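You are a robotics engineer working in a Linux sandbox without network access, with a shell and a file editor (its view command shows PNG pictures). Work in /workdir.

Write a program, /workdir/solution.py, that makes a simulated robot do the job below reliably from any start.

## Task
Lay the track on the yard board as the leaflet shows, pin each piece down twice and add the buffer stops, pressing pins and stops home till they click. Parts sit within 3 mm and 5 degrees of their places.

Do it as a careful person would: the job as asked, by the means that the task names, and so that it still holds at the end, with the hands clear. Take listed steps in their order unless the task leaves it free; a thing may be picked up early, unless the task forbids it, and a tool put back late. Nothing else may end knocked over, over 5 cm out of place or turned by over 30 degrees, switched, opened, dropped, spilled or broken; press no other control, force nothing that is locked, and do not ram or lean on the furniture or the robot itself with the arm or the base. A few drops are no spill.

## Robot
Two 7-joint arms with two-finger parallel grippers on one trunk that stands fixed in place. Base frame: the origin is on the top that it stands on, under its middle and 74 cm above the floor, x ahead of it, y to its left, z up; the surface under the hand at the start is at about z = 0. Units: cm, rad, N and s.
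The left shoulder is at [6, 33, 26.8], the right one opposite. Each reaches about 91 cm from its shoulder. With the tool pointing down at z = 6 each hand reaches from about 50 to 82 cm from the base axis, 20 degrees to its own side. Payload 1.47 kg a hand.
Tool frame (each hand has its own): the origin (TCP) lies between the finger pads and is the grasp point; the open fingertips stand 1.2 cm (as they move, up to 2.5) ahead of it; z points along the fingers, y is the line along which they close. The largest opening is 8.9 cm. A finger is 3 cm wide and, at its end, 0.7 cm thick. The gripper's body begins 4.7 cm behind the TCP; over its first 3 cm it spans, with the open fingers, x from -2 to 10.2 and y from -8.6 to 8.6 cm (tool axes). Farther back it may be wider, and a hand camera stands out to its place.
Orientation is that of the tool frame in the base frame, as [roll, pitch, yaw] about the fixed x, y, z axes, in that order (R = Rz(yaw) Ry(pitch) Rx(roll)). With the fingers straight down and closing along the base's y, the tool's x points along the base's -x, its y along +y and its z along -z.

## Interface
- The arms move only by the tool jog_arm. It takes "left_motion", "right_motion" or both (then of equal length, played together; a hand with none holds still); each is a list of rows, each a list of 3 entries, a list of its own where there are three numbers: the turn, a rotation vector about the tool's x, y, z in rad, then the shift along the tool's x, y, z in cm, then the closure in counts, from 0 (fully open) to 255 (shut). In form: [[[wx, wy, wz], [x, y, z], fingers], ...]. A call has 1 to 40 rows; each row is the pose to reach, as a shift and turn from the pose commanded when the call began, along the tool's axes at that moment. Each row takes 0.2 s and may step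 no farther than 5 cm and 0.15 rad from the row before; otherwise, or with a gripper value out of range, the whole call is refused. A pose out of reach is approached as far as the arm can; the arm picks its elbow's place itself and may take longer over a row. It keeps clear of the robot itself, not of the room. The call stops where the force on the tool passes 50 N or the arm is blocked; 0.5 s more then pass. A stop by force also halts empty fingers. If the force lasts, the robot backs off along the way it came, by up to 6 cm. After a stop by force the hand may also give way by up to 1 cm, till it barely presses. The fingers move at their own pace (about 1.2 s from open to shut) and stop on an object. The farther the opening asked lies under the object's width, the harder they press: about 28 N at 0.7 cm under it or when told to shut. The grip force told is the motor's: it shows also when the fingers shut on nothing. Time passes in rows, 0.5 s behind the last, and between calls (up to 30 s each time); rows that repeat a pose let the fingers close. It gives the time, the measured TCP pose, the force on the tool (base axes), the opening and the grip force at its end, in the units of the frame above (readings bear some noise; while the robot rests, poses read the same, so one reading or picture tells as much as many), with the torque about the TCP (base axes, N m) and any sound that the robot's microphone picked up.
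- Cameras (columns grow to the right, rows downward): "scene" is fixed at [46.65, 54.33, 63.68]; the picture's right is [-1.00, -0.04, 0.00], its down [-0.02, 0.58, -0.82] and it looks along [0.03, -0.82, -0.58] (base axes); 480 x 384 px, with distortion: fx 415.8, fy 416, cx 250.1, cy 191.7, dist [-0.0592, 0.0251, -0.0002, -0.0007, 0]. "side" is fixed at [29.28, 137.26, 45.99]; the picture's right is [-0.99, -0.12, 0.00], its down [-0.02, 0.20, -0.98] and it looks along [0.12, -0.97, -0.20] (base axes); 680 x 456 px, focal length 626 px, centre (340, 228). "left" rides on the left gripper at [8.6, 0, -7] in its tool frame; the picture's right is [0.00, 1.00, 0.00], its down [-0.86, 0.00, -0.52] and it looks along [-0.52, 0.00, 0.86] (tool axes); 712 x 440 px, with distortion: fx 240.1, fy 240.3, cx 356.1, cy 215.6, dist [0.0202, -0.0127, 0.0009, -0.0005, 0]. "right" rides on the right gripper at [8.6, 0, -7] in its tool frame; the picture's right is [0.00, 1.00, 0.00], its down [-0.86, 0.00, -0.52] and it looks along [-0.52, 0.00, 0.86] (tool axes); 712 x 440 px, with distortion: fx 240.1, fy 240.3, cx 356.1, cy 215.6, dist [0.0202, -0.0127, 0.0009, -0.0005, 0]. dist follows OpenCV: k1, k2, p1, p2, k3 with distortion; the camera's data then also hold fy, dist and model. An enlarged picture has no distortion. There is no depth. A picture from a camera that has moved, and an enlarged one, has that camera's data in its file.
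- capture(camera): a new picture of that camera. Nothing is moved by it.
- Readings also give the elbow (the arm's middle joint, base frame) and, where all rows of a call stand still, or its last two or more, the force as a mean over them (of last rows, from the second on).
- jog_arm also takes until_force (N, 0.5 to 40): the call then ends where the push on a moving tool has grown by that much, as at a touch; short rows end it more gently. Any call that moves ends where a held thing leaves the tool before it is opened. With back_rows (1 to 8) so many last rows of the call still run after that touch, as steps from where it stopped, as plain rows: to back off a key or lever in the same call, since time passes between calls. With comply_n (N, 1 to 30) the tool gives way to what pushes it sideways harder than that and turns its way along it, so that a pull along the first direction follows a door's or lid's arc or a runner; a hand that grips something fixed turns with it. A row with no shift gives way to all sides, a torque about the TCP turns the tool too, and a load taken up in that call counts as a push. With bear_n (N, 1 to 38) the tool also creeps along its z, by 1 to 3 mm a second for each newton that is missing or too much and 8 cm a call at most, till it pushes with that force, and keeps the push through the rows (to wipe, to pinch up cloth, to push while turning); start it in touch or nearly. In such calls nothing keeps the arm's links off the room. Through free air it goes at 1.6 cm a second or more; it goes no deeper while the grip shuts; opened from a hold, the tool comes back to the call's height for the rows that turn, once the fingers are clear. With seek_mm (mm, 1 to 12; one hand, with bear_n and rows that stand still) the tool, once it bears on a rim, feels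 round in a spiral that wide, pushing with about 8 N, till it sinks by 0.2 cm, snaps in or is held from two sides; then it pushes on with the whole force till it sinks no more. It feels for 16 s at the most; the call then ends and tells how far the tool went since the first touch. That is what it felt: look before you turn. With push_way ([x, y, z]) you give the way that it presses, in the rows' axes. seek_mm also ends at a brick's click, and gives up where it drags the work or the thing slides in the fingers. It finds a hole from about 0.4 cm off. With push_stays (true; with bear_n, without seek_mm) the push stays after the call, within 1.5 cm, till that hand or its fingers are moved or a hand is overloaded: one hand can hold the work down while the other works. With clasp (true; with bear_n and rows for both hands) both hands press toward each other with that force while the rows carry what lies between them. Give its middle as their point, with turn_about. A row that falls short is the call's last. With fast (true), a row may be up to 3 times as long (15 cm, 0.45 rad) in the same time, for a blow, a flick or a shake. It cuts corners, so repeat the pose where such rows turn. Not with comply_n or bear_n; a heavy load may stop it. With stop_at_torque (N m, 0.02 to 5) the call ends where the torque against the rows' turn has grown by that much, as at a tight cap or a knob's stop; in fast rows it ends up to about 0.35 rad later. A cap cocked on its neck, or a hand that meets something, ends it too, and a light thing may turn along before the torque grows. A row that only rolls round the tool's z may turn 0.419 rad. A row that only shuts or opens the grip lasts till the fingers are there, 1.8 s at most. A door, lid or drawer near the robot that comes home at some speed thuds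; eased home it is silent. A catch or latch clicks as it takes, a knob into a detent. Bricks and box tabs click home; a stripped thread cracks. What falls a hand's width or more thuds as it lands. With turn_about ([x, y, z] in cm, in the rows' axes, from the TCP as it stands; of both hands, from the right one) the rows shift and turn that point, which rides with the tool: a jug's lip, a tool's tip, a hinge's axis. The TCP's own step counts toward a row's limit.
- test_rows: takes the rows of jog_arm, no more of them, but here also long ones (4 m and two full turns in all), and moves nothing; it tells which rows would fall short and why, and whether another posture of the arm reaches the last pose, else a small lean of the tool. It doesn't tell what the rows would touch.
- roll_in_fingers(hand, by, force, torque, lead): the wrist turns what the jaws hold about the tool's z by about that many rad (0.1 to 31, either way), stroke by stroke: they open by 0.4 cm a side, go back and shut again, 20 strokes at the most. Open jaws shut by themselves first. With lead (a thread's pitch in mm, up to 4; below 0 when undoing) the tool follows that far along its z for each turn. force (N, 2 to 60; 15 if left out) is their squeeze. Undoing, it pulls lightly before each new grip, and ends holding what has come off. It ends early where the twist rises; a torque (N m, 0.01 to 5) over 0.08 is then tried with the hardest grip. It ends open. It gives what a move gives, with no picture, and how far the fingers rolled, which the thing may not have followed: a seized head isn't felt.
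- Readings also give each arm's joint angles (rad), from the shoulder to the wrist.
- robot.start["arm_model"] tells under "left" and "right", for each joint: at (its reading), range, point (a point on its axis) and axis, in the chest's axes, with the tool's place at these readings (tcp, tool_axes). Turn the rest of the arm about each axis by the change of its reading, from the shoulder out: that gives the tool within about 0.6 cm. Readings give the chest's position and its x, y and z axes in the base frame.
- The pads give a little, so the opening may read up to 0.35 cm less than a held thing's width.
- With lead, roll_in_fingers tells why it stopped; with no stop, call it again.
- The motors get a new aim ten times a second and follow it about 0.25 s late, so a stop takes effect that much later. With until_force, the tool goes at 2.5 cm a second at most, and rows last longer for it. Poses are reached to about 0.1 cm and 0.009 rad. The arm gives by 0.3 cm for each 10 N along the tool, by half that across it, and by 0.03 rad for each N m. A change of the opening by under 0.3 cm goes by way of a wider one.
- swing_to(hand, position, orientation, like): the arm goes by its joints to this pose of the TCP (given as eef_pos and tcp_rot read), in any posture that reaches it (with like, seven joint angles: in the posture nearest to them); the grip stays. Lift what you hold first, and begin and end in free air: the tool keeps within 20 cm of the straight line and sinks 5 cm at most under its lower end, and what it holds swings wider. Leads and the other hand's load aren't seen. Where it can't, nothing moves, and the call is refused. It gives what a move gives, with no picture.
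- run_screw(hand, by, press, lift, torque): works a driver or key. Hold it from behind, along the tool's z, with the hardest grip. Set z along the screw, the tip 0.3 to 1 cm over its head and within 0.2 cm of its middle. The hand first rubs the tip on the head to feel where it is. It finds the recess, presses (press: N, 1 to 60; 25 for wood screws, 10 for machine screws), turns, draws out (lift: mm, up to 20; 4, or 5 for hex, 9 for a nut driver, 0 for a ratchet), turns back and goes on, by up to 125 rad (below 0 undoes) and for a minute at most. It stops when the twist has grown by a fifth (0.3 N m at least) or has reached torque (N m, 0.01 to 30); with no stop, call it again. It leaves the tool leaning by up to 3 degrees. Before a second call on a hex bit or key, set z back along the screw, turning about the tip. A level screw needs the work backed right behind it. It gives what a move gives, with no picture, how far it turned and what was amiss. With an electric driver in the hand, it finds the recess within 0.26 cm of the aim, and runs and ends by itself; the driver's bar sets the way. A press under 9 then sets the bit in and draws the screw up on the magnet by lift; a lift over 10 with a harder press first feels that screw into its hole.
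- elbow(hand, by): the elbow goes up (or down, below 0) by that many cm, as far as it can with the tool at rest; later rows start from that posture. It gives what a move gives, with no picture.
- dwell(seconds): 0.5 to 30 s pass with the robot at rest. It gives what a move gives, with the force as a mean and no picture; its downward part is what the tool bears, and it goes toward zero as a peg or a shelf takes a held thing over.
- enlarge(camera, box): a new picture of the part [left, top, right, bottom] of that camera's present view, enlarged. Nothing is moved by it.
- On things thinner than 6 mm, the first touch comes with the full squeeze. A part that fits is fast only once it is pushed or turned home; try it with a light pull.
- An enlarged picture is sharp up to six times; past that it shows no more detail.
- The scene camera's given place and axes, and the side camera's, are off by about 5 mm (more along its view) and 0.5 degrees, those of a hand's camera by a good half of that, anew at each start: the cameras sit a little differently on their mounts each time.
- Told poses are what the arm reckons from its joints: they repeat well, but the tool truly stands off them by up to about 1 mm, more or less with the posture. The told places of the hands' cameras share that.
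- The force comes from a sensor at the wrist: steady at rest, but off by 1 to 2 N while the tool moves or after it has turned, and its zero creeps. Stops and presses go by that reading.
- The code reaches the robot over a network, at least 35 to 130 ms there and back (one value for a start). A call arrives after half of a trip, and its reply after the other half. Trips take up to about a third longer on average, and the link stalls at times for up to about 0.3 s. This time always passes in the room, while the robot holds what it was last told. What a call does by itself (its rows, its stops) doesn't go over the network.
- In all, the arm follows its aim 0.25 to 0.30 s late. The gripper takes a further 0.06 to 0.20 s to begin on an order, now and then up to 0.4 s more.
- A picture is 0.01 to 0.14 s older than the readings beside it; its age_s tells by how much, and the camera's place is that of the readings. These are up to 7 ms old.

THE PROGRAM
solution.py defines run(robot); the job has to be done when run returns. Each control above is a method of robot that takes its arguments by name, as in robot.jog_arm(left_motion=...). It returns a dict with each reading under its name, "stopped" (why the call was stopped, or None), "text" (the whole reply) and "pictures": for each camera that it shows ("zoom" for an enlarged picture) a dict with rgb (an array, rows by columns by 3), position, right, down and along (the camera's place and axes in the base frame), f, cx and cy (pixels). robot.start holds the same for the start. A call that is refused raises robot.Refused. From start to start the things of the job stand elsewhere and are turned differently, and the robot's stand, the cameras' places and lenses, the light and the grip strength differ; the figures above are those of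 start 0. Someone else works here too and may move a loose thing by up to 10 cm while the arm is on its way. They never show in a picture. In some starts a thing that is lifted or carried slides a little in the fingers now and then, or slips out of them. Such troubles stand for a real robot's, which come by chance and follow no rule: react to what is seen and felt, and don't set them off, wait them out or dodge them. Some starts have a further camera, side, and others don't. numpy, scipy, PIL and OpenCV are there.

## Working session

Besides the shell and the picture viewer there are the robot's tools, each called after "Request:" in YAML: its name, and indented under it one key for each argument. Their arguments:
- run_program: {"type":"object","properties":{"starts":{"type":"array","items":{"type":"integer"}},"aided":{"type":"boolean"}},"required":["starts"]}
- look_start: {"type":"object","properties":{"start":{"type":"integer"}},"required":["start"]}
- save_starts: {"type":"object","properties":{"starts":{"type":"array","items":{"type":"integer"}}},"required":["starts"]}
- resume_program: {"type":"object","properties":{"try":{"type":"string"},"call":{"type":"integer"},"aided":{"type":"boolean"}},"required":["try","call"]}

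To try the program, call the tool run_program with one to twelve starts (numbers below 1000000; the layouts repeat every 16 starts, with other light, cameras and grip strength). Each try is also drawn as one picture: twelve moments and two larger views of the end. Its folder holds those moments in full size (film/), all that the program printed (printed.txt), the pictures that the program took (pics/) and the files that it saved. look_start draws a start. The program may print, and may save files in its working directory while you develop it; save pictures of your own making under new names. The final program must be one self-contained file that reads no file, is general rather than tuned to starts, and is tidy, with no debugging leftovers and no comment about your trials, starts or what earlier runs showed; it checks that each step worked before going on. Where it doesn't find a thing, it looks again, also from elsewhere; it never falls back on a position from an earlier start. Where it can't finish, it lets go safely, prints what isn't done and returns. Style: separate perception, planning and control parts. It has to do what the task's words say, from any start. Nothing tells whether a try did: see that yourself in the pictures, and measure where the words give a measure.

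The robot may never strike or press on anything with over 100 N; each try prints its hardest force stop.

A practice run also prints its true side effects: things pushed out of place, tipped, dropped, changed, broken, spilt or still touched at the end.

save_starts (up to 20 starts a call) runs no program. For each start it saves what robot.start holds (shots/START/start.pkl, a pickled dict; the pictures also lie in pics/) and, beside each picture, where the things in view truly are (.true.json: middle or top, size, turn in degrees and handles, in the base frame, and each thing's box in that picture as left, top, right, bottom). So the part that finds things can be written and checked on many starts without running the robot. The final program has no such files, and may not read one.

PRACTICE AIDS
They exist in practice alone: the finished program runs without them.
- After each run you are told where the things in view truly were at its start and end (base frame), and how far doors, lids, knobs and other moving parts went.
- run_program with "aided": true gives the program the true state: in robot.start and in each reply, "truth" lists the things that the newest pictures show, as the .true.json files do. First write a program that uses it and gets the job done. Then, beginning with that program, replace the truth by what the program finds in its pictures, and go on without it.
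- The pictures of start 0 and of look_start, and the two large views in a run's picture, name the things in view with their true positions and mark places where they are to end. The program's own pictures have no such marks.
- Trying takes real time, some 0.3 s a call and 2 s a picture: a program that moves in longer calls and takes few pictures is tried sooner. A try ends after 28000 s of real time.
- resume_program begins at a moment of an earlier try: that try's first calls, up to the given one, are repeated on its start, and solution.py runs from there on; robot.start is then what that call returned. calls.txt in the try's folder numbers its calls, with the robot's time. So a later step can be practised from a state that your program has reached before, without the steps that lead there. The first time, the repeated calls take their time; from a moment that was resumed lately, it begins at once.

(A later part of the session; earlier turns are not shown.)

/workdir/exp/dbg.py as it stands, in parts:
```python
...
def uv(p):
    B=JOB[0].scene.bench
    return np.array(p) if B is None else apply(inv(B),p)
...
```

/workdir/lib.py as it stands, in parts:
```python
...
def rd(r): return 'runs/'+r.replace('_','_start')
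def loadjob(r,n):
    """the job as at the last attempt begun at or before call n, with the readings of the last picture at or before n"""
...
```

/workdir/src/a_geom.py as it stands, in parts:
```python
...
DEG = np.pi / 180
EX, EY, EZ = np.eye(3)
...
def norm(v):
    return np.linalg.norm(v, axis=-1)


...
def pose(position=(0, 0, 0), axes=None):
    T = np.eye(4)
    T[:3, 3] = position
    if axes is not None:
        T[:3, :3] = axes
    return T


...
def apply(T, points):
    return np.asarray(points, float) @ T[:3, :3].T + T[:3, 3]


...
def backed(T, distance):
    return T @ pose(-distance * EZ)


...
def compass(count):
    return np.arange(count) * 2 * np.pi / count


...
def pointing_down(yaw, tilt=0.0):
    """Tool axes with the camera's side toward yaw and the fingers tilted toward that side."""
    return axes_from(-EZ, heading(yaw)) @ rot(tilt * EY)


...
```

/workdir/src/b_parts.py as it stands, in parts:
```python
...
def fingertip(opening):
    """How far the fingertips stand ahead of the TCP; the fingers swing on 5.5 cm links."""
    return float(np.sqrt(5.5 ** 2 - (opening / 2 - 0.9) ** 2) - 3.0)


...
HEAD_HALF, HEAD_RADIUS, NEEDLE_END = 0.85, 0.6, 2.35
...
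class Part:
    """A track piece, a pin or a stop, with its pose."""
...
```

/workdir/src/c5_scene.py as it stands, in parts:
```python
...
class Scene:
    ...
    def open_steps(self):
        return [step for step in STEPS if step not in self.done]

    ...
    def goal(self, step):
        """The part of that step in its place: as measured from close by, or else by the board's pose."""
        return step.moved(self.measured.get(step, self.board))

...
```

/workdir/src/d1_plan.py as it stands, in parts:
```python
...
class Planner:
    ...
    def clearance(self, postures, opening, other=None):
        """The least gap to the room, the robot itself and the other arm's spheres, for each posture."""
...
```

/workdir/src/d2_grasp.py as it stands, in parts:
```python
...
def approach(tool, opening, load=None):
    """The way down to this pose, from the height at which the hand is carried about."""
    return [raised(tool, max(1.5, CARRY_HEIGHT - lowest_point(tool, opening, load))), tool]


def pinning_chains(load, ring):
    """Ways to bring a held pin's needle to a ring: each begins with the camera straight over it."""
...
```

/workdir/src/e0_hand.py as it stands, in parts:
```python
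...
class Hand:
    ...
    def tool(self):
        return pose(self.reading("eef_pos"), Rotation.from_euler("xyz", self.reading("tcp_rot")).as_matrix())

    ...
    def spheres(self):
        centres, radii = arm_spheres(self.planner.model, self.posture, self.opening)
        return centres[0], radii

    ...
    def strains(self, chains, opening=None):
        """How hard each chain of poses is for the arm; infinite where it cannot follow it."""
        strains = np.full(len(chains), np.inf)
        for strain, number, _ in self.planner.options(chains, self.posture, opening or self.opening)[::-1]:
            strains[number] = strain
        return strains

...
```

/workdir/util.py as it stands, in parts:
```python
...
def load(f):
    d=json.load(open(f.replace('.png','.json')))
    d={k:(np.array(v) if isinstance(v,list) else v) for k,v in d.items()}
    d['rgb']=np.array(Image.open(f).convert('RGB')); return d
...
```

Request:
run_program:
  starts: [53,60,44,28]
  aided: true

```text
start 53: the program ran to its end; ended at 145 s after 71 calls; force stops 0; side effects: none; picture: runs/029_start53/film.png
truly, at the start (base frame, cm): yard board middle [47.4, -41.7, 1.6], turned 135.0 degrees; ballasted track point middle [51.8, -20.9, 1.8], turned 135.0 degrees; ballasted straight track middle [85.3, -47.9, 1.8], turned 132.0 degrees; ballasted straight track middle [72.3, -33.5, 1.8], turned 132.0 degrees; ballasted curved track middle [67.1, -38.2, 1.8], turned 132.0 degrees; ballasted straight track middle [80.1, -52.6, 1.8], turned 132.0 degrees; push pin middle [44.5, -25.5, 0.6], turned 59.0 degrees; push pin middle [32.7, 3.7, 0.6], turned -16.0 degrees; push pin middle [42.8, 1.7, 0.6], turned 16.0 degrees; push pin middle [50.8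, -27.8, 1.2], turned -161.0 degrees; push pin middle [27.5, -13.6, 0.6], turned 144.0 degrees; push pin middle [52.9, -7.2, 0.6], turned -120.0 degrees; push pin middle [36.9, -3.3, 1.2], turned 45.0 degrees; push pin middle [41.1, -20.0, 0.7], turned -46.0 degrees; push pin middle [37.1, -13.4, 2.5], turned 153.0 degrees; push pin middle [20.3, -9.5, 0.6], turned 104.0 degrees
truly, at the end (base frame, cm): yard board middle [47.4, -41.7, 1.6], turned 135.0 degrees; ballasted track point middle [51.4, -20.2, 1.8], turned 135.0 degrees; ballasted straight track middle [85.3, -47.9, 1.8], turned 132.0 degrees; ballasted straight track middle [72.3, -33.5, 1.8], turned 132.0 degrees; ballasted curved track middle [67.1, -38.2, 1.8], turned 132.0 degrees; ballasted straight track middle [80.1, -52.6, 1.8], turned 132.0 degrees; push pin middle [44.5, -25.5, 0.6], turned 59.0 degrees; push pin middle [31.7, 4.0, 0.6], turned 162.0 degrees; push pin middle [42.8, 1.7, 0.6], turned 16.0 degrees; push pin middle [50.4, -27.1, 1.2], turned -160.0 degrees; push pin middle [27.5, -13.6, 0.6], turned 144.0 degrees; push pin middle [52.9, -7.2, 0.6], turned -120.0 degrees; push pin middle [36.4, -2.6, 1.2], turned 45.0 degrees; push pin middle [40.7, -19.5, 0.7], turned -33.0 degrees; push pin middle [36.5, -12.9, 3.2], turned 115.0 degrees; push pin middle [20.3, -9.5, 0.6], turned 104.0 degrees
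Not done: 1 x point, 10 x pin, 3 x straight, 1 x curve, 2 x stop
71 calls 1 troubles

start 60: the program ran to its end; ended at 188 s after 103 calls; force stops 0; side effects: none; picture: runs/029_start60/film.png
truly, at the start (base frame, cm): yard board middle [47.4, -41.7, 1.6], turned 135.0 degrees; ballasted track point middle [51.8, -20.9, 1.8], turned 135.0 degrees; ballasted straight track middle [85.4, -48.5, 1.8], turned 131.0 degrees; ballasted straight track middle [72.7, -33.8, 1.8], turned 131.0 degrees; ballasted curved track middle [67.4, -38.4, 1.8], turned 131.0 degrees; ballasted straight track middle [80.2, -53.1, 1.8], turned 131.0 degrees; push pin middle [47.6, -2.1, 0.6], turned 67.0 degrees; push pin middle [45.7, 0.1, 0.6], turned -64.0 degrees; push pin middle [49.5, -28.1, 1.2], turned 53.0 degrees; push pin middle [30.2, -4.3, 2.5], turned 18.0 degrees; push pin middle [21.1, -4.6, 0.6], turned -48.0 degrees; push pin middle [24.7, 6.1, 0.6], turned -10.0 degrees; push pin middle [48.3, -24.7, 1.2], turned -31.0 degrees; push pin middle [36.6, -13.9, 2.5], turned -117.0 degrees; push pin middle [39.1, -0.5, 1.5], turned 135.0 degrees; push pin middle [39.9, -3.4, 1.2], turned -11.0 degrees
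truly, at the end (base frame, cm): yard board middle [47.4, -41.7, 1.6], turned 135.0 degrees; ballasted track point middle [53.5, -17.0, 1.8], turned 143.0 degrees; ballasted straight track middle [85.4, -48.5, 1.8], turned 131.0 degrees; ballasted straight track middle [72.7, -33.8, 1.8], turned 131.0 degrees; ballasted curved track middle [67.4, -38.4, 1.8], turned 131.0 degrees; ballasted straight track middle [80.2, -53.1, 1.8], turned 131.0 degrees; push pin middle [47.6, -2.1, 0.6], turned 67.0 degrees; push pin middle [45.7, 0.1, 0.6], turned -64.0 degrees; push pin middle [52.6, -23.4, 1.2], turned -120.0 degrees; push pin middle [30.0, -3.1, 3.0], turned 33.0 degrees; push pin middle [21.1, -4.6, 0.6], turned -48.0 degrees; push pin middle [24.7, 6.1, 0.6], turned -10.0 degrees; push pin middle [50.3, -21.5, 1.2], turned -24.0 degrees; push pin middle [36.6, -12.4, 2.9], turned 144.0 degrees; push pin middle [38.0, 1.2, 1.5], turned 142.0 degrees; push pin middle [39.2, -1.6, 1.2], turned -4.0 degrees
Not done: 1 x point, 10 x pin, 3 x straight, 1 x curve, 2 x stop
103 calls 2 troubles

start 44: the program ran to its end; ended at 229 s after 93 calls; force stops 0; side effects: none; picture: runs/029_start44/film.png
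truly, at the start (base frame, cm): yard board middle [47.4, -41.7, 1.6], turned 135.0 degrees; ballasted track point middle [51.8, -20.9, 1.8], turned 135.0 degrees; ballasted straight track middle [85.4, -48.5, 1.8], turned 131.0 degrees; ballasted straight track middle [72.7, -33.8, 1.8], turned 131.0 degrees; ballasted curved track middle [67.4, -38.4, 1.8], turned 131.0 degrees; ballasted straight track middle [80.2, -53.1, 1.8], turned 131.0 degrees; push pin middle [47.6, -2.1, 0.6], turned 67.0 degrees; push pin middle [45.7, 0.1, 0.6], turned -64.0 degrees; push pin middle [49.5, -28.1, 1.2], turned 53.0 degrees; push pin middle [30.2, -4.3, 2.5], turned 18.0 degrees; push pin middle [21.1, -4.6, 0.6], turned -48.0 degrees; push pin middle [24.7, 6.1, 0.6], turned -10.0 degrees; push pin middle [48.3, -24.7, 1.2], turned -31.0 degrees; push pin middle [36.6, -13.9, 2.5], turned -117.0 degrees; push pin middle [39.1, -0.5, 1.5], turned 135.0 degrees; push pin middle [39.9, -3.4, 1.2], turned -11.0 degrees
truly, at the end (base frame, cm): yard board middle [47.4, -41.7, 1.6], turned 135.0 degrees; ballasted track point middle [51.0, -19.7, 1.8], turned 135.0 degrees; ballasted straight track middle [85.4, -48.5, 1.8], turned 131.0 degrees; ballasted straight track middle [72.7, -33.8, 1.8], turned 131.0 degrees; ballasted curved track middle [67.4, -38.4, 1.8], turned 131.0 degrees; ballasted straight track middle [80.2, -53.1, 1.8], turned 131.0 degrees; push pin middle [47.6, -2.1, 0.6], turned 67.0 degrees; push pin middle [45.7, 0.1, 0.6], turned -64.0 degrees; push pin middle [48.8, -26.9, 1.2], turned 54.0 degrees; push pin middle [28.8, -3.8, 3.0], turned 26.0 degrees; push pin middle [21.1, -4.6, 0.6], turned -48.0 degrees; push pin middle [24.7, 6.1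, 0.6], turned -10.0 degrees; push pin middle [47.6, -23.6, 1.2], turned -31.0 degrees; push pin middle [35.7, -15.8, 0.6], turned -19.0 degrees; push pin middle [38.2, 0.7, 1.5], turned 135.0 degrees; push pin middle [39.1, -2.3, 1.2], turned -10.0 degrees
Not done: 1 x point, 10 x pin, 3 x straight, 1 x curve, 2 x stop
93 calls 2 troubles

start 28: the program ran to its end; ended at 133 s after 74 calls; force stops 0; side effects: none; picture: runs/029_start28/film.png
truly, at the start (base frame, cm): yard board middle [47.4, -41.7, 1.6], turned 135.0 degrees; ballasted track point middle [51.8, -20.9, 1.8], turned 135.0 degrees; ballasted straight track middle [85.4, -48.5, 1.8], turned 131.0 degrees; ballasted straight track middle [72.7, -33.8, 1.8], turned 131.0 degrees; ballasted curved track middle [67.4, -38.4, 1.8], turned 131.0 degrees; ballasted straight track middle [80.2, -53.1, 1.8], turned 131.0 degrees; push pin middle [47.6, -2.1, 0.6], turned 67.0 degrees; push pin middle [45.7, 0.1, 0.6], turned -64.0 degrees; push pin middle [49.5, -28.1, 1.2], turned 53.0 degrees; push pin middle [30.2, -4.3, 2.5], turned 18.0 degrees; push pin middle [21.1, -4.6, 0.6], turned -48.0 degrees; push pin middle [24.7, 6.1, 0.6], turned -10.0 degrees; push pin middle [48.3, -24.7, 1.2], turned -31.0 degrees; push pin middle [36.6, -13.9, 2.5], turned -117.0 degrees; push pin middle [39.1, -0.5, 1.5], turned 135.0 degrees; push pin middle [39.9, -3.4, 1.2], turned -11.0 degrees
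truly, at the end (base frame, cm): yard board middle [47.4, -41.7, 1.6], turned 135.0 degrees; ballasted track point middle [51.4, -20.4, 1.8], turned 135.0 degrees; ballasted straight track middle [85.4, -48.5, 1.8], turned 131.0 degrees; ballasted straight track middle [72.7, -33.8, 1.8], turned 131.0 degrees; ballasted curved track middle [67.4, -38.4, 1.8], turned 131.0 degrees; ballasted straight track middle [80.2, -53.1, 1.8], turned 131.0 degrees; push pin middle [47.6, -2.1, 0.6], turned 67.0 degrees; push pin middle [45.7, 0.1, 0.6], turned -64.0 degrees; push pin middle [49.1, -27.6, 1.2], turned 53.0 degrees; push pin middle [29.9, -3.7, 2.5], turned 27.0 degrees; push pin middle [21.1, -4.6, 0.6], turned -48.0 degrees; push pin middle [24.7, 6.1, 0.6], turned -10.0 degrees; push pin middle [47.9, -24.2, 1.2], turned -31.0 degrees; push pin middle [36.2, -13.4, 2.9], turned -113.0 degrees; push pin middle [38.7, 0.1, 1.5], turned 135.0 degrees; push pin middle [39.5, -2.9, 1.2], turned -11.0 degrees
Giving up: list index out of range
Not done: 1 x point, 10 x pin, 3 x straight, 1 x curve, 2 x stop
74 calls 2 troubles
```

```bash
cd /workdir && for s in 53 60 44 28; do grep -E 'PULL|TRAYPOS|^!!| rol ' runs/029_start$s/log.txt | cut -c1-330; done
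```

```text
TRAYPOS [-3.81  2.31  3.47]
PULL 1 5.2:1/37 5.5:1/36 5.7:2/37 [2.6] 5.9:1/37 6.1:2/37 6.2:2/37 [2.7] 6.3:5/36 6.4:9/37 6.5:10/37 [3.0] 6.8:12/37
!! 68 pull_from_cork the right hand lost the pin
TRAYPOS [-3.81  2.96  3.38]
PULL 0 5.0:4/37 5.1:10/37 5.1:15/38 [2.6] 5.2:17/37 5.6:11/37 6.0:8/38 [2.7] 6.2:8/37 6.3:10/37 6.3:14/37 [2.8] 6.4:19/37 6.6:15/38
!! 67 pull_from_cork the right hand lost the pin
TRAYPOS [ 8.15 -0.09  3.33]
PULL 1 5.2:3/37 5.4:1/36 5.6:3/36 [2.6] 5.8:-0/35 5.9:2/36 6.2:-1/35 [2.7] 6.1:7/36 6.3:9/33 6.3:12/32 [2.8] 6.6:15/34
!! 100 pull_from_cork the right hand lost the pin
TRAYPOS [-3.82  2.87  3.33]
# 52 rol r t167 [ 27.42 -11.69   5.95] F [-0.4  0.2 -0.1] w 1.77   ['fingers rolled: -16.232', 'strokes: 6']
PULL 2 (166.8, np.float64(5.95), 1.77, [2.8])
!! 56 pull_from_cork the right hand lost the pin
TRAYPOS [8.4  1.24 3.47]
PULL 0 5.1:6/37 5.1:12/37 5.2:16/37 [2.6] 5.2:20/37 5.7:13/36 5.7:18/37 [2.8] 6.1:14/37 6.3:14/36 6.3:17/36 [2.9] 6.6:14/36 6.8:14/36
!! 90 pull_from_cork the right hand lost the pin
TRAYPOS [-3.86  2.84  3.34]
PULL 0 5.1:5/35 5.1:10/35 5.2:12/35 [2.6] 5.2:15/35 5.3:17/36 5.5:21/36 [2.7] 6.0:14/35 6.3:17/36 6.3:16/35 [2.8] 6.5:17/35
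!! 66 pull_from_cork the right hand lost the pin
TRAYPOS [8.11 0.26 3.26]
!! 73 pull_from_cork Traceback (most recent call last):
```

```bash
cd /workdir && for r in 028_53 029_53 029_28; do W=80 ./lg $r 44 51 | grep -v -E 'pic|PULL'; done; grep ' l t' runs/029_start28/log.txt | sed -n '/^# 6[0-9]/p' | cut -c1-90; sed -n '/def pressing_way/,/^$/p' src/d0_kin.py
```

```text
# 44 swi l t93 [ 34.08 -23.34  11.48] F [ 1.  -0.2  0.8] w 0.0   
# 45 jog l t94 [ 34.27 -17.72   7.12] F [ 0.7 -0.8  0.8] w 0.0   
# 46 jog l t98 [ 34.21 -17.82   4.97] F [0.  0.3 0.5] w 0.0 uf stopped in row 13
# 47 jog l t100 [ 34.22 -17.83   4.97] F [ 1.  -0.4  8. ] w 0.0   
# 48 jog r t101 [ 27.23 -12.56   7.19] F [0.1 0.  0.2] w 2.52 uf  
# 50 jog r t104 [ 27.24 -12.56   5.45] F [ 0.  -0.1 -0.1] w 2.52 uf  
# 51 jog r t105 [ 27.26 -12.54   5.46] F [-4.3  3.8  2. ] w 1.15   
# 44 swi l t90 [ 37.39 -22.5   11.48] F [ 1.4 -0.6  0.8] w 0.0   
# 45 jog l t92 [ 34.68 -17.68   7.12] F [ 1.6 -0.9  1. ] w 0.0   
# 46 jog l t95 [ 34.71 -17.7    4.99] F [-0.1 -0.1  0.7] w 0.0 uf stopped in row
# 47 jog l t98 [ 34.79 -17.74   4.93] F [-1.8  0.4 37.2] w 0.0   
# 48 jog r t99 [ 27.29 -12.63   7.24] F [-0.1 -0.3 -0.1] w 2.52 uf  
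# 49 jog r t100 [ 27.23 -12.53   7.27] F [-0.3  0.   0.5] w 2.56   
# 51 jog r t103 [ 27.28 -12.51   5.1 ] F [ 0.3 -0.1 -0.3] w 2.52 uf  
# 44 jog l t90 [ 34.27 -17.79   7.11] F [ 0.5 -0.3 -0.7] w 0.0   
# 45 jog l t93 [ 34.2  -17.83   4.94] F [0.  0.1 0.5] w 0.0 uf stopped in row 13
# 46 jog l t96 [ 34.24 -17.83   4.9 ] F [-2.   1.2 35.2] w 0.0   
# 47 jog r t98 [ 27.27 -12.06   7.19] F [0.2 0.1 0.4] w 2.57 uf  
# 49 jog r t101 [ 27.23 -12.07   5.09] F [-0.1  0.2 -0.3] w 2.57 uf  
# 50 jog r t102 [ 27.21 -12.02   5.13] F [-1.1 -2.6  1. ] w 1.17   
# 51 jog r t104 [ 27.2  -11.99   5.1 ] F [ 1.4 -2.1 -4.7] w 1.17   
# 66 jog l t120 [ 34.57 -23.33   9.72] F [-0.1 -0.2 -0.1] w 0.0   
# 68 swi l t124 [ 60.82 -47.7   19.98] F [0.2 0.3 0.2] w 0.0   
    def pressing_way(self, posture):
        """Where to aim, for each cm down, so that the yielding joints push straight down and not aside."""
        linear = self.jacobian(posture)[1][0, :3]
        give = linear @ linear[2]
        return -np.r_[np.clip(0.6 * give[:2] / give[2], -0.5, 0.5), 1]
```

```bash
cd /workdir && W=130 ./lg 027_52 112 140 | grep -E '^(#|!!|PAIR)' | grep -v pic; python3 - <<E
from lib import *
last=None
for f in sorted(glob.glob(rd('027_52')+'/v0*.pkl')):
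    r=pickle.load(open(f,'rb')); n=int(f[-8:-4])
    for t in r['truth']:
        if t['name']=='push pin' and (norm(np.array(t['centre'][:2])-(61.7,-11.2))<2 and n>200 or t['centre'][2]<0): print(n,t['centre'],end='; ')
E
N=40 ./tb 027 52 | cut -c400-1200
```

```text
# 112 jog l t185 [ 18.95 -24.53   4.64] F [-0.1 -0.2  0.2] w 1.55 uf  
# 113 jog l t186 [ 18.93 -24.52   4.68] F [ 0.1 -0.1  0.1] w 1.55   
# 116 jog l t189 [ 18.93 -24.52   3.12] F [0.3 0.  0.1] w 1.55 uf  
# 117 jog l t191 [ 18.93 -24.52   3.12] F [ 0.1  0.2 -0.1] w 0.12   
# 118 jog l t193 [ 18.96 -24.5    8.67] F [ 0.2 -0.2 -0.2] w 0.0  stopped in row 5 (left hand): the held thing left the tool; the 
# 119 jog l t194 [ 18.97 -24.51   8.67] F [ 0.2  0.1 -0.1] w 1.6   
# 120 swi l t197 [ 50.88 -42.65  20.  ] F [ 0.3 -0.3 -0.9] w 1.6   
# 121 swi r t199 [  8.18 -17.14  21.77] F [ 0.1  0.1 -0.2] w 2.33   
# 123 jog r t201 [ 24.18 -17.06  21.69] F [0.  0.1 0.1] w 2.33   
PAIR 122 124 x [49.25, -2.93, 1.0] 15 cpu1.9 pin(24.20,-26.42,0.78|0,90) pin(1.23,-25.94,0.60|-76,0) pin(4.74,-23.64,1.20|46,0) pi
# 125 swi r t206 [-18.29   3.96  19.98] F [ 0.  -0.1  0. ] w 2.33   
# 126 swi l t208 [  5.34 -19.04  10.82] F [-0.1 -0.9 -2.2] w 1.6   
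# 128 jog l t211 [  9.21 -28.55  10.87] F [ 0.  -1.2 -1.7] w 1.6   
PAIR 128 130 x [61.31, -11.91, 0.6] 5 cpu0.4 pin(1.16,-25.96,0.60|-77,0) doubts tray 
# 131 swi l t215 [  1.81 -28.51   8.75] F [-0.2 -0.6 -1.9] w 1.6   
# 132 jog l t217 [  1.79 -28.52   4.08] F [ 0.  -0.2  0.1] w 1.6 uf  
# 133 jog l t218 [  1.78 -28.53   4.12] F [ 0.1 -0.1  0.1] w 1.6   
# 135 jog l t221 [  1.79 -28.56   2.58] F [0.2 0.  0.4] w 1.6 uf  
# 136 jog l t222 [  1.79 -28.56   2.56] F [ 0.  -0.1  0.1] w 0.12   
# 137 jog l t224 [  1.77 -28.56   8.67] F [-0.1 -0.1 -0.2] w 0.0   
# 138 jog l t226 [  1.77 -28.58   8.79] F [0.  0.3 0.2] w 1.6   ['heard: thud']
# 139 swi l t228 [ 50.9  -42.65  20.02] F [ 0.1 -0.1 -0.4] w 1.6   
# 140 swi r t231 [ -6.83 -19.12  21.75] F [-0.1  0.  -0.1] w 2.33   
141 [49.5, -35.6, -73.4]; 143 [49.5, -35.6, -73.4]; 145 [49.5, -35.6, -73.4]; 146 [49.5, -35.6, -73.4]; 148 [49.5, -35.6, -73.4]; 149 [49.5, -35.6, -73.4]; 152 [49.5, -35.6, -73.4]; 153 [49.5, -35.6, -73.4]; 160 [49.5, -35.6, -73.4]; 162 [49.5, -35.6, -73.4]; 171 [49.5, -35.6, -73.4]; 172 [49.5, -35.6, -73.4]; 181 [49.5, -35.6, -73.4]; 183 [49.5, -35.6, -73.4]; 185 [49.5, -35.6, -73.4]; 187 [49.5, -35.6, -73.4]; 190 [49.5, -35.6, -73.4]; 196 [49.5, -35.6, -73.4]; 197 [49.5, -35.6, -73.4]; 199 [49.5, -35.6, -73.4]; 200 [49.5, -35.6, -73.4]; 207 [49.5, -35.6, -73.4]; 209 [49.5, -35.6, -73.4]; 211 [49.5, -35.6, -73.4]; 213 [49.5, -35.6, -73.4]; 216 [49.5, -35.6, -73.4]; 218 [49.5, -35.6, -73.4]; 222 [49.5, -35.6, -73.4]; 230 [49.5, -35.6, -73.4]; 231 [49.5, -35.6, -73.4]; 233 [49.5, -35.6, -73.4]; 234 [49.5, -35.6, -73.4]; 241 [49.5, -35.6, -73.4]; 243 [49.5, -35.6, -73.4]; 245 [49.5, -35.6, -73.4]; 247 [49.5, -35.6, -73.4]; 249 [49.5, -35.6, -73.4]; 251 [49.5, -35.6, -73.4]; 255 [49.5, -35.6, -73.4]; 261 [49.5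, -35.6, -73.4]; 262 [49.5, -35.6, -73.4]; 264 [49.5, -35.6, -73.4]; 265 [49.5, -35.6, -73.4]; 274 [49.5, -35.6, -73.4]; 276 [49.5, -35.6, -73.4]; 278 [49.5, -35.6, -73.4]; 280 [49.5, -35.6, -73.4]; 282 [49.5, -35.6, -73.4]; 284 [49.5, -35.6, -73.4]; 287 [49.5, -35.6, -73.4]; 294 [49.5, -35.6, -73.4]; 296 [49.5, -35.6, -73.4]; 298 [49.5, -35.6, -73.4]; 300 [49.5, -35.6, -73.4]; 302 [49.5, -35.6, -73.4]; 304 [49.5, -35.6, -73.4]; 307 [49.5, -35.6, -73.4]; 315 [49.5, -35.6, -73.4]; 316 [49.5, -35.6, -73.4]; 318 [49.5, -35.6, -73.4]; 319 [49.5, -35.6, -73.4]; 327 [49.5, -35.6, -73.4]; 329 [49.5, -35.6, -73.4]; 332 [49.5, -35.6, -73.4]; 333 [49.5, -35.6, -73.4]; 335 [49.5, -35.6, -73.4]; 336 [49.5, -35.6, -73.4]; 341 [49.5, -35.6, -73.4]; 342 [49.5, -35.6, -73.4]; 350 [49.5, -35.6, -73.4]; 352 [49.5, -35.6, -73.4]; 355 [49.5, -35.6, -73.4]; 356 [49.5, -35.6, -73.4]; 358 [49.5, -35.6, -73.4]; 359 [49.5, -35.6, -73.4]; 361 [49.5, -35.6, -73.4]; 362 [49.5, -35.6, -73.4]; 364 [49.5, -35.6, -73.4]; 365 [49.5, -35.6, -73.4]; 369 [49.5, -35.6, -73.4]; 382 [49.5, -35.6, -73.4]; 383 [49.5, -35.6, -73.4]; 385 [49.5, -35.6, -73.4]; 386 [49.5, -35.6, -73.4]; 390 [49.5, -35.6, -73.4]; 391 [49.5, -35.6, -73.4]; 397 [49.5, -35.6, -73.4]; 399 [49.5, -35.6, -73.4]; 408 [49.5, -35.6, -73.4]; 409 [49.5, -35.6, -73.4]; 418 [49.5, -35.6, -73.4]; 419 [49.5, -35.6, -73.4]; 421 [49.5, -35.6, -73.4]; 422 [49.5, -35.6, -73.4]; 425 [49.5, -35.6, -73.4]; 426 [49.5, -35.6, -73.4]; 438 [49.5, -35.6, -73.4]; 439 [49.5, -35.6, -73.4]; 441 [49.5, -35.6, -73.4]; 442 [49.5, -35.6, -73.4]; 445 [49.5, -35.6, -73.4]; 451 [49.5, -35.6, -73.4]; 453 [49.5, -35.6, -73.4]; 462 [49.5, -35.6, -73.4]; 463 [49.5, -35.6, -73.4]; 475 [49.5, -35.6, -73.4]; 476 [49.5, -35.6, -73.4]; 478 [49.5, -35.6, -73.4]; 483 [49.5, -35.6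, -73.4]; 494 [49.5, -35.6, -73.4]; 496 [49.5, -35.6, -73.4]; 499 [49.5, -35.6, -73.4]; 500 [49.5, -35.6, -73.4]; 506 [49.5, -35.6, -73.4]; 508 [49.5, -35.6, -73.4]; 516 [49.5, -35.6, -73.4]; 517 [49.5, -35.6, -73.4]; 526 [49.5, -35.6, -73.4]; 528 [49.5, -35.6, -73.4]; 529 [49.5, -35.6, -73.4]; 533 [49.5, -35.6, -73.4]; 534 [49.5, -35.6, -73.4]; 546 [49.5, -35.6, -73.4]; 547 [49.5, -35.6, -73.4]; 549 [49.5, -35.6, -73.4]; 550 [49.5, -35.6, -73.4]; 553 [49.5, -35.6, -73.4]; 559 [49.5, -35.6, -73.4]; 561 [49.5, -35.6, -73.4]; 570 [49.5, -35.6, -73.4]; 571 [49.5, -35.6, -73.4]; 580 [49.5, -35.6, -73.4]; 581 [49.5, -35.6, -73.4]; 583 [49.5, -35.6, -73.4]; 584 [49.5, -35.6, -73.4]; 588 [49.5, -35.6, -73.4]; 589 [49.5, -35.6, -73.4]; ,0.6|70,0); 597 observe right arm finds no clear way; 597 observe right arm finds no clear way; 597 observe right arm finds no clear way; 597 observe right arm finds no clear way; 597 observe right arm finds no clear way; 597 observe right arm finds no clear way; 597 observe right arm finds no clear way; 597 observe right arm finds no clear way; 597 observe right arm finds no clear way; 597 observe right arm finds no clear way; 597 observe right arm finds no clear way
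```

```bash
cd /workdir && W=100 ./lg 027_52 594 597 | head -14;  W=100 ./lg 027_51 526 577 | grep -v -E 'pic|observe|find|attempt' | head -40; ./show 027_51 538 562 0.45
```

```text
# 594 jog l t916 [ 11.3  -15.25   4.22] F [ 0.2  0.1 -0.1] w 1.2 uf  
# 595 jog l t918 [ 11.31 -15.24   3.25] F [-0.1  0.2 -0.1] w 1.2 uf  
# 596 jog l t920 [ 11.31 -15.24   3.25] F [0.1 0.2 0. ] w 2.35   
# 597 jog l t921 [ 11.29 -15.25   8.74] F [-0.1 -0.3  0.1] w 2.35   
STEP 11 call 597
> attempt  pin(58.71,13.27,3.80|0,-90)
> find  
> inspect  pin(11.30,-15.18,1.25|105,0) left
> observe  [ 11.3 -15.2   1.2] r5 left pin(11.30,-15.18,1.25|105,0)
!! 597 observe the right arm finds no clear way
> recover  None
STEP 11 call 597
> attempt  pin(58.71,13.27,3.80|0,-90)
> find  
# 526 jog r t765 [ 12.92 -10.86   9.96] F [ 0.2  0.  -0.4] w 1.16   
# 527 jog l t767 [ 16.38 -14.33   8.38] F [ 0.8 -0.5 -0.1] w 1.88   
# 528 jog r t768 [10.34 -8.24 13.24] F [-0.1  0.  -0.5] w 0.0   ['heard: thud']
# 529 jog r t770 [10.33 -8.25 13.24] F [-0.2 -0.2 -0.5] w 2.68   
!! 529 hand_over the right hand lost the pin
> recover  [11.48 -9.37 11.91]
# 530 jog l t771 [ 16.33 -14.33   9.19] F [ 0.5 -0.5 -0.2] w 1.88   
# 531 swi l t773 [ 50.82 -42.47  20.04] F [ 0.6 -0.8  0.2] w 1.88   
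# 532 swi r t776 [ 3.35 -2.72 21.16] F [-0.6 -0.3 -0.3] w 2.68   
# 534 jog r t778 [19.41 -2.66 21.05] F [-0.4 -0.1 -0.4] w 2.68   
PAIR 533 535 x [42.38, -16.23, 1.0] 15 cpu3.8 stop(1.02,-10.97,2.00|-171,0) pin(7.87,-6.30,3.03|0,90
STEP 13 call 535
> inspect  pin(7.87,-6.30,3.03|0,90) left
# 536 swi r t784 [-18.39   4.09  20.1 ] F [-0.2 -0.2 -0.6] w 2.68   
# 537 swi l t786 [15.84 -4.01 13.28] F [ 0.4 -0.2  0.5] w 1.88   
# 539 jog l t788 [ 11.9  -13.68  13.29] F [ 0.2 -0.4  0.8] w 1.88   
PAIR 538 540 x [42.77, -20.95, 3.03] 5 cpu2.2 pin(7.72,-6.15,2.89|0,90) doubts tray 
> move_aside  pin(7.72,-6.15,2.89|0,90)
# 541 swi l t794 [ 50.79 -42.48  20.02] F [ 0.4 -0.6  0.1] w 1.88   
# 542 swi r t796 [ 7.64 -7.05  9.09] F [ 0.   0.  -0.6] w 2.68   
# 543 jog r t798 [ 7.71 -7.01  8.58] F [ 0.3  0.  -0.2] w 2.56 uf  
# 544 jog r t798 [ 7.62 -7.12  8.49] F [ 0.   0.1 -0.1] w 2.56   
# 545 jog r t800 [ 7.85 -7.02  8.48] F [ 0.1 -0.1 -0.3] w 2.56   
# 547 jog r t804 [ 7.83 -7.    5.35] F [0.3 0.1 0.1] w 2.56 uf  
# 548 jog r t805 [ 7.83 -7.    5.34] F [ 0.1 -0.1  0.1] w 1.16   
# 549 jog r t807 [ 7.79 -7.06  9.55] F [0.  0.1 0.3] w 1.16   
> put_down  right
# 550 swi r t809 [18.01 -7.63  9.42] F [ 0.1 -0.1  0. ] w 1.16   
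# 551 swi r t810 [28.18 -8.08  9.2 ] F [ 0.1  0.  -0.1] w 1.16   
# 552 swi r t812 [38.42 -8.6   9.04] F [-0.2 -0.3  0. ] w 1.16   
# 553 jog r t815 [38.36 -8.65  3.87] F [-0.1  0.   0.3] w 1.16 uf  
# 554 jog r t817 [38.39 -8.65  2.82] F [-0.1 -0.2 -0.4] w 1.16 uf  
# 555 jog r t819 [38.41 -8.65  2.85] F [ 0.   0.  -0.4] w 2.44   
# 556 jog r t820 [38.4  -8.61  9.  ] F [ 0.1 -0.1 -0.5] w 2.44   
STEP 13 call 556
> inspect  pin(39.81,-7.24,1.17|-135,0) left
# 557 swi r t822 [-18.61   4.32  19.99] F [ 0.3 -0.2 -0.3] w 2.44   
# 558 swi l t825 [ 41.96 -15.21  11.39] F [0.  0.3 0.2] w 1.88   
# 560 jog l t827 [ 32.38 -11.33  11.47] F [-0.3  0.   0.1] w 1.88   
PAIR 559 561 x [20.85, 2.3, 1.17] 5 cpu0.2 pin(39.26,-7.76,0.60|-136,0) doubts tray 
```

View /workdir/v/a.png

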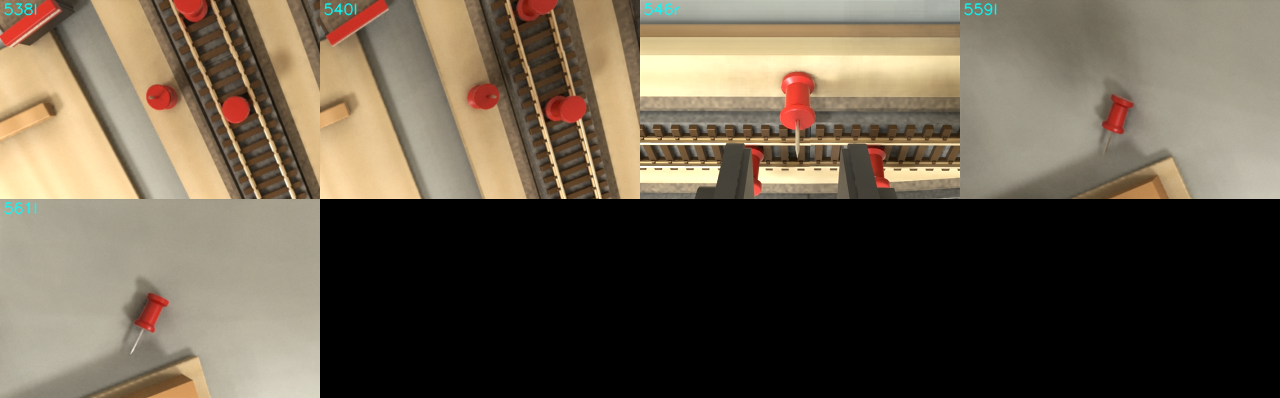

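```bash
cd /workdir && W=170 ./lg 027_51 562 563 | head -3; W=170 ./lg 027_51 655 656 | head -2; N=40 ./tb 027 51 | cut -c440-1200; ./lg 027_51 | grep -A12 'call 7[3-9]' | grep -E 'PAIR|STEP|review' | cut -c1-250 | head; python3 - <<E
from lib import *
J=loadjob('027_58',661); h=J.right; print(J.uv(h.tool[:3,3]),h.posture)
load=Part('pin',pose((0,0,fingertip(1.2)-.48)))
g=J.scene.goal(J.scene.open_steps()[0]); ch=pinning_chains(load,apply(g.frame,HEAD_HALF*EZ)); print(g.middle)
print(h.strains(ch,1.2)); print(h.strains([c[1:] for c in ch],1.2))
J=loadjob('027_52',593); h=J.right; print(J.uv(h.tool[:3,3]),h.posture,J.left.posture, h.planner.clearance(h.posture,2,J.left.spheres()))
pin=J.near(45.9,1.8); print(pin.middle)
for h in (J.left,J.right):
  for t in (0,20,40,55):
    ch=[approach(backed(pose(pin.middle,pointing_down(y,t*DEG)),2.4),2.6) for y in compass(16)]
    print(h.side,t,h.strains(ch,2.6).round(0))
E
```

```text
# 562 swi l t832 [37.36 -9.64  8.7 ] F [ 0.6 -0.7  0.5] w 1.88   
# 563 jog l t835 [37.43 -9.67  4.86] F [0.1 0.6 0.9] w 1.52 uf stopped in row 10 (left hand): the force on the tool changed by as much as was asked; the commanded pose no
!! 563 pick something is in the way over the pin
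# 655 swi l t1003 [ 37.55 -18.59   8.62] F [ 0.1 -0.5  0. ] w 1.88   
# 656 jog l t1005 [ 37.6  -18.62   4.84] F [ 0.4 -0.1  0.8] w 1.48 uf stopped in row 8 (left hand): the force on the tool changed by as much as was asked; the commanded p
s not over its hole; 857 mv:(11.5,-14.2,0.6|165,0); 867 put_down left hand lost pin; 878 mv:(31.2,-7.8,0.6|-170,0); 919 insert_pin ring is not over its hole; 955 insert_pin ring is not over its hole; 991 insert_pin ring is not over its hole; 1006 mv:(12.1,-13.7,0.9|163,-8)
STEP 16 call 737
PAIR 740 742 x [27.71, -10.08, 2.1] 6 cpu2.0 doubts tray 
PAIR 744 746 x [50.91, -22.5, 2.0] 5 cpu0.7 stop(0.93,-10.96,2.00|-172,0) doubts tray 
> review 
STEP 14 call 781
PAIR 784 786 x [25.73, -18.63, 3.88] 5 cpu1.2 pin(21.53,4.09,3.95|0,90) doubts tray 
STEP 14 call 800
[ 9.442  3.324 12.2  ] [-0.199 -0.236 -0.148  2.747  0.62   1.307  0.51 ]
[ 19.118 -18.142   3.8  ]
[inf inf inf inf inf inf inf inf inf inf inf inf]
[inf inf inf inf inf inf inf inf inf inf inf inf]
[21.731 -2.791  8.82 ] [ 0.565 -0.284  0.106  2.787  0.052  0.639  1.672] [ 0.564 -0.019 -0.056  2.709 -0.003  0.454 -2.196] [6.298]
[10.059 -0.002  0.6  ]
left 0 [inf inf inf inf inf inf inf inf inf inf inf inf inf inf inf inf]
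left 20 [inf inf inf inf inf inf inf inf inf inf inf inf inf inf inf inf]
left 40 [inf inf inf inf inf inf inf inf inf inf inf inf inf inf inf inf]
left 55 [inf inf inf inf inf inf inf  2.  1.  2. inf inf inf inf inf inf]
right 0 [inf inf inf inf inf inf inf inf inf inf inf inf inf inf inf inf]
right 20 [inf inf inf inf inf inf inf inf inf inf inf inf inf inf inf inf]
right 40 [inf inf inf inf inf inf inf inf inf inf inf inf inf inf inf inf]
right 55 [inf inf inf inf inf inf inf  3.  2.  3. inf inf inf inf inf inf]
```

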